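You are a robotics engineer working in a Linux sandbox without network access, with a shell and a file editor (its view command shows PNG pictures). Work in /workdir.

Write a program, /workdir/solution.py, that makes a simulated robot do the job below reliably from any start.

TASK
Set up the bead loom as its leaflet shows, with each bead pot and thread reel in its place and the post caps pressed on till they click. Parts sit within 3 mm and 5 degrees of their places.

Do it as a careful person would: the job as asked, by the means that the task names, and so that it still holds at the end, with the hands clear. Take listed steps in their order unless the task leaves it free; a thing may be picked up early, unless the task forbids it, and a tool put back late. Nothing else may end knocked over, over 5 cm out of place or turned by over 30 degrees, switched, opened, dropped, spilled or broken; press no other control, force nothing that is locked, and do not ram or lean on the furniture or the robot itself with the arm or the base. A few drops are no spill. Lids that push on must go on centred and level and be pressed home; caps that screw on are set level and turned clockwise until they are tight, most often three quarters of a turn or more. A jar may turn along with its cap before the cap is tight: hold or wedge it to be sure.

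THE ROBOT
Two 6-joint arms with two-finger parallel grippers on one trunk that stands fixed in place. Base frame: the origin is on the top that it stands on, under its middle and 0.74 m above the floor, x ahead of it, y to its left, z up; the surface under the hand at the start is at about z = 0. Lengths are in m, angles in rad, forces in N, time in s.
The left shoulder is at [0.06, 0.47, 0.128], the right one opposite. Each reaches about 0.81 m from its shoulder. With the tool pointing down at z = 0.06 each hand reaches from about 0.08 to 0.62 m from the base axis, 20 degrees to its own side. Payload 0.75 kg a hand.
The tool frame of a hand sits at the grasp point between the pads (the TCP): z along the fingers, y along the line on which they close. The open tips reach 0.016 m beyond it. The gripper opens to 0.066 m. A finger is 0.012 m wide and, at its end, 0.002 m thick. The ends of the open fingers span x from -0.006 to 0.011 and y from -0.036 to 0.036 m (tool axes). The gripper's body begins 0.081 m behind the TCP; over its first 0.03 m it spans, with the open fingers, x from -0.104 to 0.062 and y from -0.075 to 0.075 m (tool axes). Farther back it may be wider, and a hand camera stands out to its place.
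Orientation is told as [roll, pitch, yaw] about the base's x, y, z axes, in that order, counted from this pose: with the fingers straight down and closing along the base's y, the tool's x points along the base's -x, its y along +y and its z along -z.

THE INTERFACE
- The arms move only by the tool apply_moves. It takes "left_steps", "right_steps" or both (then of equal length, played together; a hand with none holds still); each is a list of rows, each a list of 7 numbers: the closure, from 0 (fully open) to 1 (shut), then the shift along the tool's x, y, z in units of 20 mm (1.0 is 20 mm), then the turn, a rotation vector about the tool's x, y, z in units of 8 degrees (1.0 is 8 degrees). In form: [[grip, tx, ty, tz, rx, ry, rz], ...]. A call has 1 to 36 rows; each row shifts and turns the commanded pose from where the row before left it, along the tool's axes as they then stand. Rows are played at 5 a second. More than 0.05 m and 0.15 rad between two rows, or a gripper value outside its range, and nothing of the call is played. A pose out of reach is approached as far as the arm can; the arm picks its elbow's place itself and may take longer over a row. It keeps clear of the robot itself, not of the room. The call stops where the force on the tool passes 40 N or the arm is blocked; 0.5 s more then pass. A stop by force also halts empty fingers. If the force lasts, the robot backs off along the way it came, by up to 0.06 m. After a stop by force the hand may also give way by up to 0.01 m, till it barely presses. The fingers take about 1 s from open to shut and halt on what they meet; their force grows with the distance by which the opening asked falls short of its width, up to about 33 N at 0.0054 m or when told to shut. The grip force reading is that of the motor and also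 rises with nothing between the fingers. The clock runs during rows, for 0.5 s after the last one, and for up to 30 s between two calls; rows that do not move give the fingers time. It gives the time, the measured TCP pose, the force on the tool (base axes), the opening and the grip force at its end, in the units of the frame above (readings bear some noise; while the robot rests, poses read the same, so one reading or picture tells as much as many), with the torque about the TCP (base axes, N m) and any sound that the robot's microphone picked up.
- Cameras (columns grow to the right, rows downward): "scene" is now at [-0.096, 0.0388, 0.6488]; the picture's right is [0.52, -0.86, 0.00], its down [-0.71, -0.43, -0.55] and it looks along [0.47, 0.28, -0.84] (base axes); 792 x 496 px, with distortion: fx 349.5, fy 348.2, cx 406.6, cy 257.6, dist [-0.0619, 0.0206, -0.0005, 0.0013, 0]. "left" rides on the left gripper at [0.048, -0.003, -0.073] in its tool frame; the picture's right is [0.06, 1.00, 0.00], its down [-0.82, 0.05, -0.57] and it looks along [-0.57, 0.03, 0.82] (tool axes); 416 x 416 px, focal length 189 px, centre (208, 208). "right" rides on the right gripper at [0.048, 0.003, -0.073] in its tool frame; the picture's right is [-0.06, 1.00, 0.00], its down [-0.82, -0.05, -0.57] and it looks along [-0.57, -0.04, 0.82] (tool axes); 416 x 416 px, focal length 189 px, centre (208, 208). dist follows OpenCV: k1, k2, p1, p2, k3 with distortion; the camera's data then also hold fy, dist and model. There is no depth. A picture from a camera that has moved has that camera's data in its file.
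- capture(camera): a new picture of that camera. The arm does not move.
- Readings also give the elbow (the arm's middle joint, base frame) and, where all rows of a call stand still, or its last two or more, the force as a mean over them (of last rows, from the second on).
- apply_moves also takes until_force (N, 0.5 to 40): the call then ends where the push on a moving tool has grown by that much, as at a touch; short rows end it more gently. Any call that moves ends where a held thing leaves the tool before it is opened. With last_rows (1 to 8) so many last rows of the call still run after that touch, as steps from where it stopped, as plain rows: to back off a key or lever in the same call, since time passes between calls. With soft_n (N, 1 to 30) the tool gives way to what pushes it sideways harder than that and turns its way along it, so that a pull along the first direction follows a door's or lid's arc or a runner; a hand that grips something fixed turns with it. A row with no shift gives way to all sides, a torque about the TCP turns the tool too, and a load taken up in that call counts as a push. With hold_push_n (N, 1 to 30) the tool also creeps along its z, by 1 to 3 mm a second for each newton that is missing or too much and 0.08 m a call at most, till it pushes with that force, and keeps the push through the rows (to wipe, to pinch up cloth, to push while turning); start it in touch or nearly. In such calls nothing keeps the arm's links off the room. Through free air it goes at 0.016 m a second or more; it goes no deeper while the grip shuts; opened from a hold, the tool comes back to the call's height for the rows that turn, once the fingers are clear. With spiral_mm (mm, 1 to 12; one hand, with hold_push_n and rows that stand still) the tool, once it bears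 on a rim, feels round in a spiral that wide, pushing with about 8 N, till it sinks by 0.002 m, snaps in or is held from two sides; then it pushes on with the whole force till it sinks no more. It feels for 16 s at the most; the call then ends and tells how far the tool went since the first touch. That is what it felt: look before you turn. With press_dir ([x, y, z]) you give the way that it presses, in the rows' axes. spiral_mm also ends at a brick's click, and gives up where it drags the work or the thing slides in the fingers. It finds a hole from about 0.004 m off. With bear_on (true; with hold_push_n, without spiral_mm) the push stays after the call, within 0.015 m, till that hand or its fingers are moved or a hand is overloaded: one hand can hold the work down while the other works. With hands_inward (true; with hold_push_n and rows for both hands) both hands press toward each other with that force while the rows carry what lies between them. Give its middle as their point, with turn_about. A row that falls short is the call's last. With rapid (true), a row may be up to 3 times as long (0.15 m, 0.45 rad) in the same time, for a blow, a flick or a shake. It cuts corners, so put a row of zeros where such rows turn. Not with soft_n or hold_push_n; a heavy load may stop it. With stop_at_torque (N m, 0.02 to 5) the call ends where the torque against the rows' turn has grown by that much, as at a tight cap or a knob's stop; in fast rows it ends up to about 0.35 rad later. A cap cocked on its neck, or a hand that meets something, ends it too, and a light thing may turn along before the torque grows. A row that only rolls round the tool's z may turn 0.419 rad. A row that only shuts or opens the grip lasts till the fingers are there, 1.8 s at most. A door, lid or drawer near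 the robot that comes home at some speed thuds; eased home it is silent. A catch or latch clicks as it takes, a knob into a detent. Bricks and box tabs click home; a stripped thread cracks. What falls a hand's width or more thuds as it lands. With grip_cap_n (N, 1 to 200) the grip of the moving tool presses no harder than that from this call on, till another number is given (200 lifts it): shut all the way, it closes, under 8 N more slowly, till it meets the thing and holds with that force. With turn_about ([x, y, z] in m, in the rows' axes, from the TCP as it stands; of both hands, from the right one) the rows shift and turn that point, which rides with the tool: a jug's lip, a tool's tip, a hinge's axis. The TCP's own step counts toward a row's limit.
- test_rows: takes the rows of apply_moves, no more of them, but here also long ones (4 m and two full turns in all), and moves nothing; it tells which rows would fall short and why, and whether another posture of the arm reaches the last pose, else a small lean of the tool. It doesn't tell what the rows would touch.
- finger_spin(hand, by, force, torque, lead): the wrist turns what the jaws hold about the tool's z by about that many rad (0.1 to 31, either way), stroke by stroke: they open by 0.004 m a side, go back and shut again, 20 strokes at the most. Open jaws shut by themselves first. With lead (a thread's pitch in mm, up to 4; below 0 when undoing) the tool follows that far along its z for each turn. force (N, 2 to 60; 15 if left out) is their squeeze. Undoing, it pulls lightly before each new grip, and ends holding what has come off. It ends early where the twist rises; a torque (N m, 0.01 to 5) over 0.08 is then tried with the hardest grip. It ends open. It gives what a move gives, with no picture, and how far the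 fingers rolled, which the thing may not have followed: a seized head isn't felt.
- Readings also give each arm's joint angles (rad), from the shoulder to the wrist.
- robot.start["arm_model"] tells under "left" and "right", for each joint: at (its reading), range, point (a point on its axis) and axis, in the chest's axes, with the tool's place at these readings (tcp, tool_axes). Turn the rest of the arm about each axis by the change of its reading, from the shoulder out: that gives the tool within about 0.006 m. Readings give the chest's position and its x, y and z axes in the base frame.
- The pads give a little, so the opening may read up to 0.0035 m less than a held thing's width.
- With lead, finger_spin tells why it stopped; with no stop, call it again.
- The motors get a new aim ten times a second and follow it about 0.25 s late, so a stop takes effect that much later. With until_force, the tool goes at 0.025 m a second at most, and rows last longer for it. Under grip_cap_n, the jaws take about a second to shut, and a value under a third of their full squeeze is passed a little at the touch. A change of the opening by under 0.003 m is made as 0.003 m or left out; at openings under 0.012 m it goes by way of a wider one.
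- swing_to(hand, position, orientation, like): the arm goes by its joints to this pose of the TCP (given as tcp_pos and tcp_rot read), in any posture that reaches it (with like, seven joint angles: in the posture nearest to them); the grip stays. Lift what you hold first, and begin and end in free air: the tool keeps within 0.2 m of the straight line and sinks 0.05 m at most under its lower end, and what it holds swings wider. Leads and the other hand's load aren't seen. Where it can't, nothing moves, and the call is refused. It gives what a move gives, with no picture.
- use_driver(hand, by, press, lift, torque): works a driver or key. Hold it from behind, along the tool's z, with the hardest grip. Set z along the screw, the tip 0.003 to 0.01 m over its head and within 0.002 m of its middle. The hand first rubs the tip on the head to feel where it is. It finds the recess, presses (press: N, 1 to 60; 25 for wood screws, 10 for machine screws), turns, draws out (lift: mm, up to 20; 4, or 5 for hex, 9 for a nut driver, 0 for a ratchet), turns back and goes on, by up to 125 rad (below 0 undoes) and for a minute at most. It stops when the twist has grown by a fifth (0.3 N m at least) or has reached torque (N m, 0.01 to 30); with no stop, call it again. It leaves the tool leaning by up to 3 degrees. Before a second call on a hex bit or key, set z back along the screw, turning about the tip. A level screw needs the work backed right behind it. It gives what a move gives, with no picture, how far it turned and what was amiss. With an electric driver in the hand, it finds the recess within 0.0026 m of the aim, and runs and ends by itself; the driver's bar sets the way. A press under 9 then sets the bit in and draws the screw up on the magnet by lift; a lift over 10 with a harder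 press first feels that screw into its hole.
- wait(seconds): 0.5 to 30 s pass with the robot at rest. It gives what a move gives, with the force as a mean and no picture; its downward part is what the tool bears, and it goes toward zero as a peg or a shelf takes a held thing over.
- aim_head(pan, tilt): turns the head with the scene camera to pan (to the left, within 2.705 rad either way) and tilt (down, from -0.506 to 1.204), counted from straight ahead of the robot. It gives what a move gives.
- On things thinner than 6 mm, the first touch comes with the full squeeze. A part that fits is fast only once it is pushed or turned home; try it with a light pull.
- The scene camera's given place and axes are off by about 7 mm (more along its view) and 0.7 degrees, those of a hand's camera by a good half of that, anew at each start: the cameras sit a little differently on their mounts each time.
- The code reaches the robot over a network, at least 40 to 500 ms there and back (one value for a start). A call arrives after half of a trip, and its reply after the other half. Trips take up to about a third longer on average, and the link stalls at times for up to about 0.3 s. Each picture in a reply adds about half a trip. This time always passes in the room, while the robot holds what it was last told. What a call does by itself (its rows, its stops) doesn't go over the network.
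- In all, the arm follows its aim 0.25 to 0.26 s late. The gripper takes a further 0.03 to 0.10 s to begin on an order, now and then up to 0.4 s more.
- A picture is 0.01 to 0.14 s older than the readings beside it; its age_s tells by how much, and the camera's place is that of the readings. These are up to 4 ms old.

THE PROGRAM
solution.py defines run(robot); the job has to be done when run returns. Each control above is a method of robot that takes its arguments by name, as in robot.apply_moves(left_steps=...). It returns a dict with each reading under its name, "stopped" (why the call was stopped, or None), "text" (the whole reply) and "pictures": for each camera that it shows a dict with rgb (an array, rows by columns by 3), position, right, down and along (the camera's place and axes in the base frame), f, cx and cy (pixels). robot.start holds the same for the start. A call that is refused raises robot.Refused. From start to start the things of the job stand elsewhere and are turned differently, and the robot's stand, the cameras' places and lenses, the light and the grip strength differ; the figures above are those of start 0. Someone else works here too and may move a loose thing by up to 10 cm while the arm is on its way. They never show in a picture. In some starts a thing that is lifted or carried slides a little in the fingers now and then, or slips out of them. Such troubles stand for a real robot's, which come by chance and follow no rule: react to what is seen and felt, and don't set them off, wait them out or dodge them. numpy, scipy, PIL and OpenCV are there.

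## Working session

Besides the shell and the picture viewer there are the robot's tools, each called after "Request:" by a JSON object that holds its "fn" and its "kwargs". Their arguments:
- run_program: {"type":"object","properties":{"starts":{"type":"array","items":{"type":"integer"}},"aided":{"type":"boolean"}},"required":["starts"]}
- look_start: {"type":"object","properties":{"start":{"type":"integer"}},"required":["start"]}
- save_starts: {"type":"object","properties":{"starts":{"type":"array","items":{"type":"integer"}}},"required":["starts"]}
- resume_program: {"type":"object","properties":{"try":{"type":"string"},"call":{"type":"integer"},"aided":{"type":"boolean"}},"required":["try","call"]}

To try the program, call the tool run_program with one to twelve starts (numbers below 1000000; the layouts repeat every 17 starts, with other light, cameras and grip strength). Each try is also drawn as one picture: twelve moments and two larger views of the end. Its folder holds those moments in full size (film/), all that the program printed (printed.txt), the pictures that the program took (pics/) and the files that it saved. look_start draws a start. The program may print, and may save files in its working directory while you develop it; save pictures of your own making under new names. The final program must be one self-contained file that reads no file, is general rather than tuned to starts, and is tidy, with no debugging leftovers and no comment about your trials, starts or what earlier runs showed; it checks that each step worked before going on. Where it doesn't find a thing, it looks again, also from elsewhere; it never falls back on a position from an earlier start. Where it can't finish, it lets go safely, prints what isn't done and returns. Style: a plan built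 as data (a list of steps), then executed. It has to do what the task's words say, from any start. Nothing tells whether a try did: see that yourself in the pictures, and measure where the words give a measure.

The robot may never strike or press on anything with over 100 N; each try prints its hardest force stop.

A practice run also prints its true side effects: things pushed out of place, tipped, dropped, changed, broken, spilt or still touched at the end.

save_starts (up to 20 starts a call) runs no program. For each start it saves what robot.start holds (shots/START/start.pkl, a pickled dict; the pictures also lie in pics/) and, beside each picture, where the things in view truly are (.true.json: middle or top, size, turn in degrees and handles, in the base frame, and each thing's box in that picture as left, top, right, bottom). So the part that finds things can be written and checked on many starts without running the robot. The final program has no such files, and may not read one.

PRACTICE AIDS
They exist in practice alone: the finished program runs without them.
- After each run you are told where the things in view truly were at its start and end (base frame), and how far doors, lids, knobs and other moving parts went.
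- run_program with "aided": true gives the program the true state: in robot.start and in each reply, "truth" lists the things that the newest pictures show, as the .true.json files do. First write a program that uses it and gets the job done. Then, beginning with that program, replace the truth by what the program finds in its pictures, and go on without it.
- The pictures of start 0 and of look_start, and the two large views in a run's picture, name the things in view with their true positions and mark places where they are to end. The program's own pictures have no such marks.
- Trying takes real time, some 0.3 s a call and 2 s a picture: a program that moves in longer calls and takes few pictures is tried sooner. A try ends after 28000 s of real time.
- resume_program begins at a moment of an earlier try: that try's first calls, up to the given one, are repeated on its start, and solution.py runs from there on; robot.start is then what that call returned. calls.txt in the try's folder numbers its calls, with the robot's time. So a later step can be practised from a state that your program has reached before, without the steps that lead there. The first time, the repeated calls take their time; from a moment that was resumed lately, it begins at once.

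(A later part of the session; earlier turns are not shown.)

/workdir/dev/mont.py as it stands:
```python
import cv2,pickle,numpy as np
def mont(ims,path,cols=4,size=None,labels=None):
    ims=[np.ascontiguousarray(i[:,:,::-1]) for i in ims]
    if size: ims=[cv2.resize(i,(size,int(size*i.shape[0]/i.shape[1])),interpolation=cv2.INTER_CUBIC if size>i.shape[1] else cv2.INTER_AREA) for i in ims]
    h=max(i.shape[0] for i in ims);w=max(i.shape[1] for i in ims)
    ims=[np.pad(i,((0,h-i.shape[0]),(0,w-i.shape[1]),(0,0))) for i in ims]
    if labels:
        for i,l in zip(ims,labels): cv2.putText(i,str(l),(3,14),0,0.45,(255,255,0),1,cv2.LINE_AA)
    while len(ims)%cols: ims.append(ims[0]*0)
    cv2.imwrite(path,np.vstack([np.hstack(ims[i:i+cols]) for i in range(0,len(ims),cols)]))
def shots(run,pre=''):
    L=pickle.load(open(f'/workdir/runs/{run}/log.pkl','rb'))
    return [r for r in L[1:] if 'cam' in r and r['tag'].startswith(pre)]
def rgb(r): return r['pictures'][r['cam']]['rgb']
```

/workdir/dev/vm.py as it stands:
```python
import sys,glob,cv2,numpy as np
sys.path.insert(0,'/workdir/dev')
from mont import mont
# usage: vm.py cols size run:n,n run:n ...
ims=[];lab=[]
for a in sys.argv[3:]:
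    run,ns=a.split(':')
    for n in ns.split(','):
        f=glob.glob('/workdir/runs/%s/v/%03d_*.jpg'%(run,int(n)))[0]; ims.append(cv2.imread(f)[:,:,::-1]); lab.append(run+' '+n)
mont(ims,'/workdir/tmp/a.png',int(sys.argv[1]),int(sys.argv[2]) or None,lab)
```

```bash
cd /workdir; for s in 108 109 110 112 113 114 115; do echo "--- $s"; grep -E "SETBACK|CRASH|!!|fallen|DRAG|ASKEW" runs/030_start$s/log.txt | grep -v "it sank and\|heard': 'snap'}$" | cut -c1-200; done; grep -v creep runs/030_start111/log.txt | grep -E "==|SETBACK|!!|check|hooked|pressed|spiral" | sed -n '8,70p' | cut -c1-190
```

```text
--- 108
 502 c291 == post at 145, 46 mm DRAG left [202.6 214.3 51.0] [20.0 0.0 0.0]
--- 109
--- 110
--- 112
--- 113
  64 c30 SETBACK the loom is not where it was
--- 114
 371 c194 !! apply_moves stopped in row 7 (left hand): the held thing left the tool; the commanded pose is now the measured one {}
 371 c194 SETBACK the left arm stopped: stopped in row 7 (left hand): the held thing left the tool; the commanded pose is now the measured one
 391 c208 048_fallen merit 0.73 support 0.85 evidence 159 tilt 0 at [235.9 454.5 29.3] 
 401 c210 049_fallen merit 0.66 support 0.76 evidence 159 tilt 0 at [235.9 454.4 29.1] 
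--- 115
 164 c93 !! apply_moves stopped in row 6 (right hand): it sank and bears again, or is held from two sides; the commanded pose is now t {}
 164 c93 spiral [1.0 0.2 0.6 | 0.5 0.1 0.5]  [3.3, 4.8, 3.1] [[0.0003, -0.0004, -0.0068]]
 167 c96 020_check blue pot at 56, -26 mm support 0.86 off [0.1 -0.0 0.2 | -0.1 0.1 -0.0] 
 167 c96 == black reel at -35, 36 mm   final left from [451.7 17.3 19.0] width 29 place [0.0 0.0 2.0] tilt 0>0 lean -24 roll 0.00 cost 0.4 0.5 0.0 cpu 16
 207 c122 026_check black reel at -35, 36 mm support 0.87 off [0.0 0.2 -0.4 | -0.4 -0.3 -0.0] 
 207 c122 == yellow reel at 35, 36 mm   final left from [458.7 153.8 19.0] width 29 place [0.0 0.0 2.0] tilt 0>0 lean 0 roll 0.00 cost 0.0 0.1 0.0 cpu 18
 237 c143 !! apply_moves stopped in row 6 (left hand): it sank and bears again, or is held from two sides; the commanded pose is now th {}
 237 c143 spiral [0.6 -0.1 -1.3 | -0.2 -0.3 -0.1]  [-1.9, 1.9, 0.1] [[0.0001, 0.0004, -0.0262]]
 240 c146 032_check yellow reel at 35, 36 mm support 0.87 off [0.3 0.3 -0.2 | -0.3 -0.2 -0.0] 
 240 c146 == comb at -102, 0 mm   final left from [432.2 371.4 30.0] width 22 place [0.0 0.0 7.0] tilt 0>0 lean 0 roll 0.00 cost 0.1 0.1 0.0 cpu 19
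 273 c171 038_check comb at -102, 0 mm support 0.91 off [0.4 -0.1 -0.1 | -0.3 0.9 0.0] 
 273 c171 == comb at 102, 0 mm   final left from [382.7 511.0 30.0] width 22 place [0.0 0.0 7.0] tilt 0>0 lean 0 roll 0.00 cost 0.1 0.1 0.0 cpu 21
 290 c182 !! apply_moves stopped in row 5 (left hand): the held thing left the tool; the commanded pose is now the measured one {}
 290 c182 SETBACK the left arm stopped: stopped in row 5 (left hand): the held thing left the tool; the commanded pose is now the measured one
 319 c198 == comb at 102, 0 mm  ASKEW RELAY to [240.0 -175.0 48.0] left from [421.5 533.6 8.0] width 60 place [-2.5 0.0 2.5] tilt 89>90 lean -42 roll 0.00 cost 1.8 2.6 18.1 cpu 43
 345 c208 !! apply_moves stopped in row 6 (left hand): the held thing left the tool; the commanded pose is now the measured one {}
 345 c208 SETBACK the left arm stopped: stopped in row 6 (left hand): the held thing left the tool; the commanded pose is now the measured one
 377 c225 == comb at 102, 0 mm  ASKEW RELAY to [265.0 -175.0 48.0] left from [417.0 533.4 8.1] width 60 place [-2.5 0.0 2.5] tilt 89>90 lean -42 roll 0.00 cost 3.6 2.3 18.3 cpu 61
 425 c244 == comb at 102, 0 mm  ASKEW RELAY to [440.0 25.0 30.0] right from [265.2 -177.4 48.0] width 22 place [-2.5 0.0 2.5] tilt 90>0 lean -42 roll 0.00 cost 1.8 2.1 4.2 cpu 74
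 480 c264 == comb at 102, 0 mm   final left from [441.0 26.7 30.0] width 22 place [0.0 0.0 7.0] tilt 0>0 lean -24 roll 0.00 cost 0.6 1.0 0.0 cpu 81
 519 c290 066_check comb at 102, 0 mm support 0.82 off [0.3 0.1 -0.0 | -0.1 0.4 -0.2] 
 519 c290 == post at -145, -46 mm   final left from [324.7 418.7 32.0] width 22 place [0.0 0.0 5.0] tilt 0>0 lean 0 roll 0.00 cost 0.1 0.1 0.0 cpu 85
 560 c314 072_check post at -145, -46 mm support 0.82 off [0.1 0.1 -0.3 | -0.3 0.5 -0.1] 
 560 c314 == post at -145, 46 mm   final left from [135.5 61.4 32.0] width 22 place [0.0 0.0 5.0] tilt 0>0 lean 12 roll 0.00 cost 1.4 0.3 0.0 cpu 88
 595 c338 078_check post at -145, 46 mm support 0.76 off [0.1 0.2 0.1 | -0.2 0.2 0.1] 
 595 c338 == post at 145, -46 mm   final left from [72.7 161.0 32.0] width 22 place [0.0 0.0 5.0] tilt 0>0 lean -36 roll 0.00 cost 2.3 3.2 0.0 cpu 90
 602 c341 == post at 145, -46 mm   RELAY to [440.0 475.0 32.0] left from [70.8 162.8 32.2] width 26 place [0.0 0.0 5.0] tilt 0>0 lean 24 roll 0.00 cost 1.8 0.7 3.0 cpu 91
 643 c362 == post at 145, -46 mm   final left from [439.8 475.2 32.0] width 22 place [0.0 0.0 5.0] tilt 0>0 lean 0 roll 0.00 cost 0.0 0.5 0.0 cpu 92
 679 c387 088_check post at 145, -46 mm support 0.89 off [0.3 -0.6 0.3 | -0.2 0.5 0.1] 
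 679 c387 == post at 145, 46 mm   RELAY to [390.0 475.0 32.0] left from [187.3 436.2 32.0] width 26 place [7.0 0.0 5.0] tilt 0>0 lean 24 roll 0.00 cost 2.5 1.9 3.1 cpu 97
 716 c407 == post at 145, 46 mm   final left from [389.8 475.3 32.0] width 22 place [0.0 0.0 5.0] tilt 0>0 lean -12 roll 0.00 cost 0.4 0.2 0.0 cpu 100
 757 c430 !! apply_moves stopped in row 6 (left hand): it sank and bears again, or is held from two sides; the commanded pose is now th {}
 757 c430 spiral [0.3 -3.3 0.3 | -0.9 -0.4 -0.1]  [-2.2, 2.5, 1.8] [[-0.0005, -0.0012, -0.011]]
 760 c433 097_check post at 145, 46 mm support 0.89 off [0.3 -0.2 -0.2 | -0.3 0.4 -0.0] 
 760 c433 == roller at -145, 0 mm   final left from [394.7 230.4 11.5] width 20 place [0.0 0.0 -1.6] tilt 9>9 lean 0 roll 0.00 cost 0.4 0.5 0.0 cpu 102
 777 c445 !! apply_moves stopped in row 7 (left hand): the held thing left the tool; the commanded pose is now the measured one {}
 777 c445 SETBACK the left arm stopped: stopped in row 7 (left hand): the held thing left the tool; the commanded pose is now the measured one
 801 c462 == roller at -145, 0 mm   final left from [392.4 25.4 11.5] width 20 place [0.0 0.0 3.0] tilt 9>9 lean -12 roll 0.00 cost 2.1 1.9 0.0 cpu 117
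 814 c467 SETBACK the loom is not where it was
 822 c471 == roller at -145, 0 mm   final left from [392.2 25.4 11.5] width 20 place [0.0 0.0 3.0] tilt 9>9 lean 12 roll 0.00 cost 2.1 2.0 0.0 cpu 125
 865 c494 114_check roller at -145, 0 mm support 0.63 off [0.7 0.1 -1.0 | -0.0 -0.2 0.5] 
 865 c494 == roller at 145, 0 mm   RELAY to [440.0 475.0 11.5] left from [369.2 227.5 11.5] width 7 place [46.0 0.0 1.0] tilt 26>0 lean 0 roll 0.00 cost 38.7 1.5 3.4 cpu 133
 909 c514 == roller at 145, 0 mm   final left from [440.3 475.0 11.5] width 20 place [0.0 0.0 -1.6] tilt 0>0 lean 0 roll 0.00 cost 0.0 0.9 0.0 cpu 139
 942 c539 123_check roller at 145, 0 mm support 0.68 off [-0.4 0.3 0.3 | 0.0 0.4 0.2] 
 942 c539 == cap at -145, -46 mm   final left from [158.2 179.3 8.0] width 34 place [0.0 0.0 2.5] tilt 0>0 lean 0 roll 0.00 cost 0.6 0.3 0.0 cpu 142
 971 c559 hooked [-1.6 0.3 3.7 | -0.4 -0.1 0.4]  [-10.2, 7.1, 13.4]
 986 c569 pressed 16 [0.2 -0.5 5.1 | -0.3 -0.3 -0.2] [-2.1, 3.0, 13.0] [] 
 988 c570 pressed 23 [0.3 -1.4 4.8 | -0.6 -0.5 -0.3] [-2.0, 3.3, 22.8] [] 
 989 c571 !! apply_moves stopped in row 4 (left hand): the force on the tool passed its limit at 42 N (the readings are from after the  {}
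 989 c571 pressed 30 [1.6 -2.0 5.9 | -0.9 -1.0 -0.2] [-1.4, 3.2, 2.2] [] 
 992 c573 SETBACK the cap has not clicked
 998 c579 131_check roller at -145, 0 mm support 0.32 off [-0.2 0.9 25.3 | -0.0 0.2 -2.0] 
1002 c581 133_check roller at -145, 0 mm support 0.25 off [0.0 0.0 -0.0 | -0.0 -0.1 -0.1] 
1009 c583 135_check roller at -145, 0 mm support 0.27 off [-0.2 -0.3 -0.2 | -0.0 -0.4 0.6] 
1009 c583 == roller at -145, 0 mm  ASKEW RELAY to [440.0 475.0 11.5] left from [290.7 288.4 64.7] width 20 place [0.0 0.0 -1.6] tilt 9>0 lean 0 roll 0.00 cost 0.3 0.1 3.1 cpu 147
1042 c601 == roller at -145, 0 mm   final left from [443.6 474.9 11.5] width 20 place [0.0 0.0 -1.6] tilt 0>9 lean 0 roll 0.00 cost 0.1 0.5 0.0 cpu 149
1048 c607 SETBACK the roller is not where it was
1063 c616 143_check post at -145, -46 mm support 0.01 off [-0.0 -0.0 -0.0 | -0.0 0.0 0.0] 
1066 c618 145_check post at -145, -46 mm support 0.02 off [0.0 0.1 12.1 | -0.0 0.0 0.0] 
1072 c620 147_check post at -145, -46 mm support 0.02 off [0.0 0.9 12.3 | -0.7 0.0 -0.1] 
1072 c620 == post at -145, -46 mm  ASKEW RELAY to [165.0 200.0 32.0] left from [244.8 289.6 55.0] width 22 place [0.0 0.0 5.0] tilt 0>0 lean 0 roll 0.00 cost 1.0 0.4 3.8 cpu 155
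1088 c628 SETBACK the fingers have not closed on the post as they should
1157 c656 SETBACK no post is in sight
```

View /workdir/runs/030_start111/film.png

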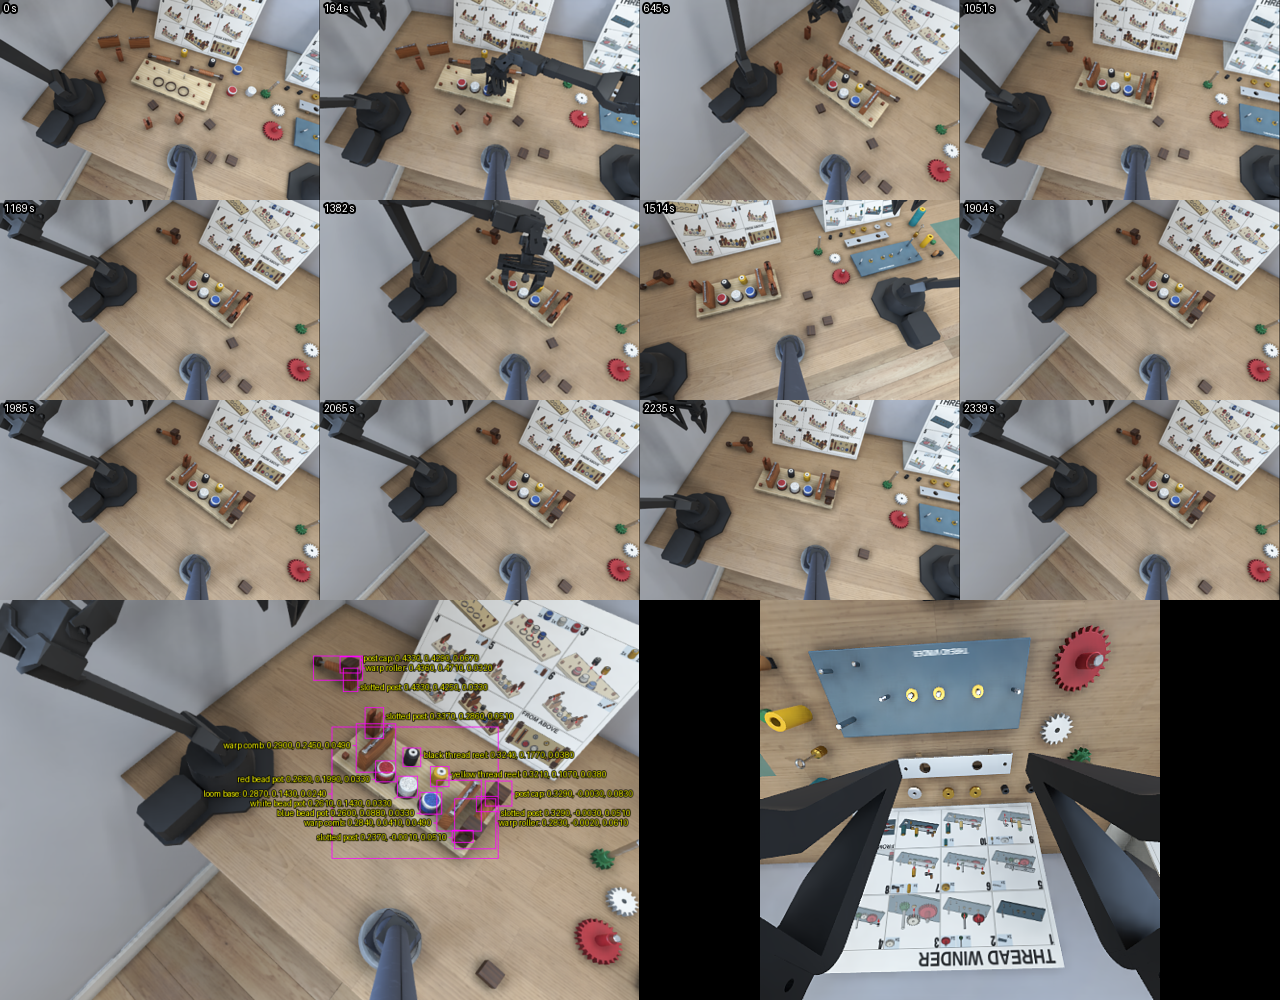

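```bash
cd /workdir; sed -n '/ c471 ==/,/ c494 ==/p;/ c539 ==/,/ c583 ==/p' runs/030_start111/log.txt | cut -c1-200; python3 dev/vm.py 4 400 030_start111:111,112,113,114,125,126,127,128,129,130,131,132,133,134,135,136
```

```text
 822 c471 == roller at -145, 0 mm   final left from [392.2 25.4 11.5] width 20 place [0.0 0.0 3.0] tilt 9>9 lean 12 roll 0.00 cost 2.1 2.0 0.0 cpu 125
 835 c473 109_spot merit 0.83 support 0.92 moved [-2.5 0.3 -1.0 | 0.0 0.0 -0.1] 
 838 c476 110_spot merit 0.75 support 0.87 moved [-0.1 -0.7 0.5 | -0.0 0.0 -0.0] 
 840 c477   creep [0.9 2.8 0.5 | 0.2 0.1 0.2] bias [0.0 0.0 0.0 | 0.0 0.0 0.0]
 841 c478   creep [0.2 0.1 0.8 | 0.2 0.0 0.0] bias [-0.7 -2.3 -0.4 | -0.2 -0.1 -0.1]
 842 c479   creep [0.2 -0.0 -0.3 | 0.3 0.2 0.1] bias [-0.9 -2.3 -1.0 | -0.3 -0.1 -0.2]
 844 c480 gripped width 19.8 off [-0.8 0.0 -3.4 | 0.0 0.3 0.1]
 846 c481 -- put final cost 2.0
 851 c483 held first 0.59 best 0.69 change [0.3 0.1 -2.6 | -0.0 -0.5 0.0]
 851 c483 111_loom seen 0.7017120197590735 [np.float64(0.7)] ; 
 854 c485   creep [-1.0 0.7 0.5 | 0.3 0.2 -0.0] bias [0.0 0.0 0.0 | 0.0 0.0 0.0]
 855 c486   creep [-0.5 0.5 0.0 | 0.3 0.2 -0.2] bias [0.8 -0.6 -0.4 | -0.2 -0.1 0.0]
 855 c487 held first 0.60 best 0.61 change [-0.1 -0.0 0.7 | 0.0 -0.2 -0.0]
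 855 c487 112_loom seen 0.6027271722312182 [np.float64(0.6), np.float64(0.6), np.float64(0.56)] ; 
 857 c488   creep [-0.4 -0.3 -0.6 | 0.0 0.2 -0.0] bias [1.1 -1.0 -0.4 | -0.4 -0.3 0.1]
 858 c489   creep [0.5 -0.3 0.7 | -0.2 -0.2 0.1] bias [1.5 -0.7 0.1 | -0.5 -0.4 0.2]
 858 c489 at entry [0.5 -0.3 27.9 | -0.2 -0.2 0.1] 
 860 c490 entered [0.5 -0.1 20.1 | -0.2 -0.3 -0.1]  [0.5, -0.2, 3.5]
 862 c491 entered [0.4 0.2 -1.2 | 0.0 -0.2 0.0]  [0.4, -1.1, 3.8]
 865 c493 let go 
 865 c494 113_loom seen 0.6587853628129672 [np.float64(0.66), np.float64(0.64)] 
 865 c494 114_check roller at -145, 0 mm support 0.63 off [0.7 0.1 -1.0 | -0.0 -0.2 0.5] 
 865 c494 == roller at 145, 0 mm   RELAY to [440.0 475.0 11.5] left from [369.2 227.5 11.5] width 7 place [46.0 0.0 1.0] tilt 26>0 lean 0 roll 0.00 cost 38.7 1.5 3.4 cpu 133
 942 c539 == cap at -145, -46 mm   final left from [158.2 179.3 8.0] width 34 place [0.0 0.0 2.5] tilt 0>0 lean 0 roll 0.00 cost 0.6 0.3 0.0 cpu 142
 945 c541 124_spot merit 0.77 support 0.85 moved [0.3 0.6 1.4 | 0.0 0.0 -0.1] 
 948 c544 125_spot merit 0.86 support 0.95 moved [-0.4 -0.3 0.1 | -0.0 -0.0 -0.7] 
 950 c545   creep [0.1 1.1 2.4 | -0.0 0.2 0.0] bias [0.0 0.0 0.0 | 0.0 0.0 0.0]
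 952 c546   creep [-0.1 0.0 0.3 | 0.0 -0.1 0.2] bias [-0.1 -0.8 -1.9 | 0.0 -0.2 -0.0]
 953 c547   creep [0.0 -0.4 0.2 | -0.0 -0.1 0.1] bias [0.0 -0.9 -2.1 | 0.0 -0.1 -0.2]
 954 c548 gripped width 33.1 off [-0.5 -0.2 -0.9 | 0.2 -0.1 -0.2]
 956 c549 -- put final cost 0.3
 958 c551 held first 0.67 best 0.71 change [-0.7 0.0 0.5 | 0.0 0.0 -0.0]
 958 c551 126_loom seen 0.6314971339592016 [np.float64(0.63), np.float64(0.62), np.float64(0.58)] ; 
 962 c553   creep [-0.5 0.4 2.3 | 0.2 0.2 -0.1] bias [0.0 0.0 0.0 | 0.0 0.0 0.0]
 962 c554 held first 0.64 best 0.64 change [-0.1 0.0 -0.1 | 0.0 0.0 -0.0]
 962 c554 127_loom seen 0.5983360871072959 [np.float64(0.6), np.float64(0.56), np.float64(0.52)] ; 
 964 c555   creep [0.1 -0.1 0.6 | 0.1 0.2 0.0] bias [0.4 -0.3 -1.8 | -0.1 -0.2 0.0]
 965 c556   creep [-0.0 -0.2 -1.6 | 0.1 0.2 -0.0] bias [0.3 -0.3 -2.3 | -0.2 -0.3 0.0]
 966 c557   creep [-0.3 0.0 0.3 | -0.3 -0.3 -0.1] bias [0.3 -0.1 -1.1 | -0.3 -0.5 0.1]
 967 c558   creep [0.6 -0.7 0.0 | -0.1 -0.3 -0.1] bias [0.6 -0.2 -1.3 | -0.1 -0.3 0.2]
 967 c558 at corner [0.7 0.7 0. ] [5.9 -6.3 10.8 | 14.5 13.3 -0.1] 
 971 c559 hooked [-1.6 0.3 3.7 | -0.4 -0.1 0.4]  [-10.2, 7.1, 13.4]
 973 c560 pushed [-1.0 -0.3 3.8 | -0.4 -0.1 0.4]  [-9.0, 6.6, 13.3]
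 976 c562 let go 
 979 c565 128_loom seen 0.6506423734499441 [np.float64(0.65), np.float64(0.62), np.float64(0.58)] 
 982 c567   creep [-1.2 1.4 0.8 | 0.2 -0.1 0.1] bias [0.0 0.0 0.0 | 0.0 0.0 0.0]
 983 c568   creep [0.2 -0.2 -0.3 | 0.1 -0.0 -0.0] bias [0.9 -1.1 -0.6 | -0.1 0.0 -0.0]
 986 c569 pressed 16 [0.2 -0.5 5.1 | -0.3 -0.3 -0.2] [-2.1, 3.0, 13.0] [] 
 988 c570 pressed 23 [0.3 -1.4 4.8 | -0.6 -0.5 -0.3] [-2.0, 3.3, 22.8] [] 
 989 c571 !! apply_moves stopped in row 4 (left hand): the force on the tool passed its limit at 42 N (the readings are from after the  {}
 989 c571 pressed 30 [1.6 -2.0 5.9 | -0.9 -1.0 -0.2] [-1.4, 3.2, 2.2] [] 
 992 c573 SETBACK the cap has not clicked
 996 c577 129_survey missing [] leaflets 2 merits cap:0.00 cap:0.93 cap:0.91 cap:0.89 cpu 144
 998 c579 130_loom seen 0.6315539442305987 [np.float64(0.63), np.float64(0.61), np.float64(0.55)] 
 998 c579 131_check roller at -145, 0 mm support 0.32 off [-0.2 0.9 25.3 | -0.0 0.2 -2.0] 
1002 c581 132_loom seen 0.5695792522652239 [np.float64(0.57), np.float64(0.57), np.float64(0.52)] 
1002 c581 133_check roller at -145, 0 mm support 0.25 off [0.0 0.0 -0.0 | -0.0 -0.1 -0.1] 
1009 c583 134_loom seen 0.7009145474653758 [np.float64(0.7)] 
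1009 c583 135_check roller at -145, 0 mm support 0.27 off [-0.2 -0.3 -0.2 | -0.0 -0.4 0.6] 
1009 c583 == roller at -145, 0 mm  ASKEW RELAY to [440.0 475.0 11.5] left from [290.7 288.4 64.7] width 20 place [0.0 0.0 -1.6] tilt 9>0 lean 0 roll 0.00 cost 0.3 0.1 3.1 cpu 147
```

View /workdir/tmp/a.png

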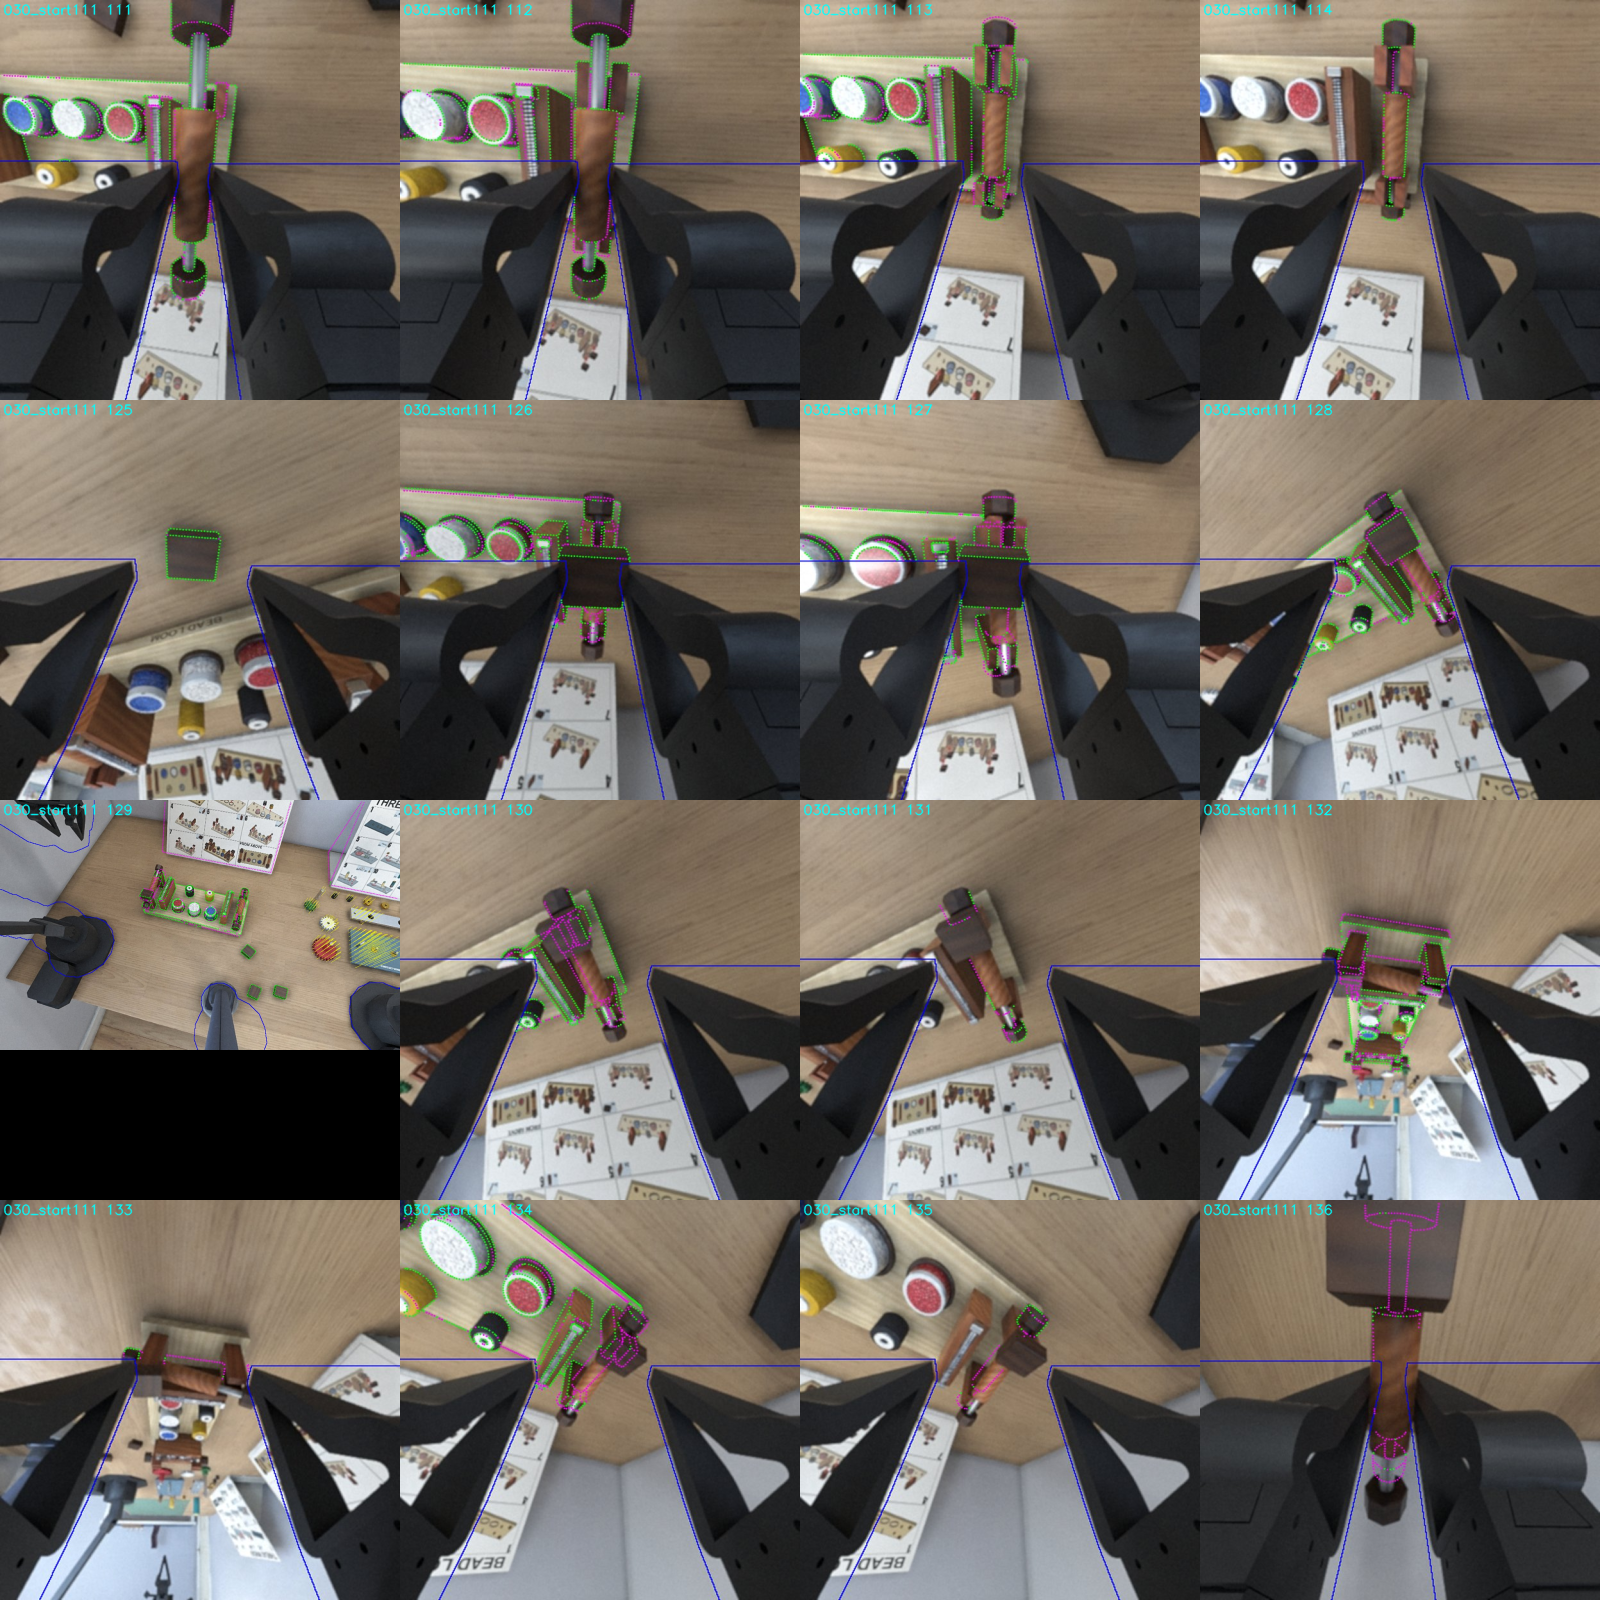

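```bash
cd /workdir; ls; ls runs 2>/dev/null | tail -20
```

```text
dev
pics
runs
shots
solution.py
src
start0
tmp
027_start82
027_start83
027_start84
028_start79
029_start100
029_start101
029_start102
029_start103
029_start104
029_start105
029_start106
029_start107
030_start108
030_start109
030_start110
030_start111
030_start112
030_start113
030_start114
030_start115
```

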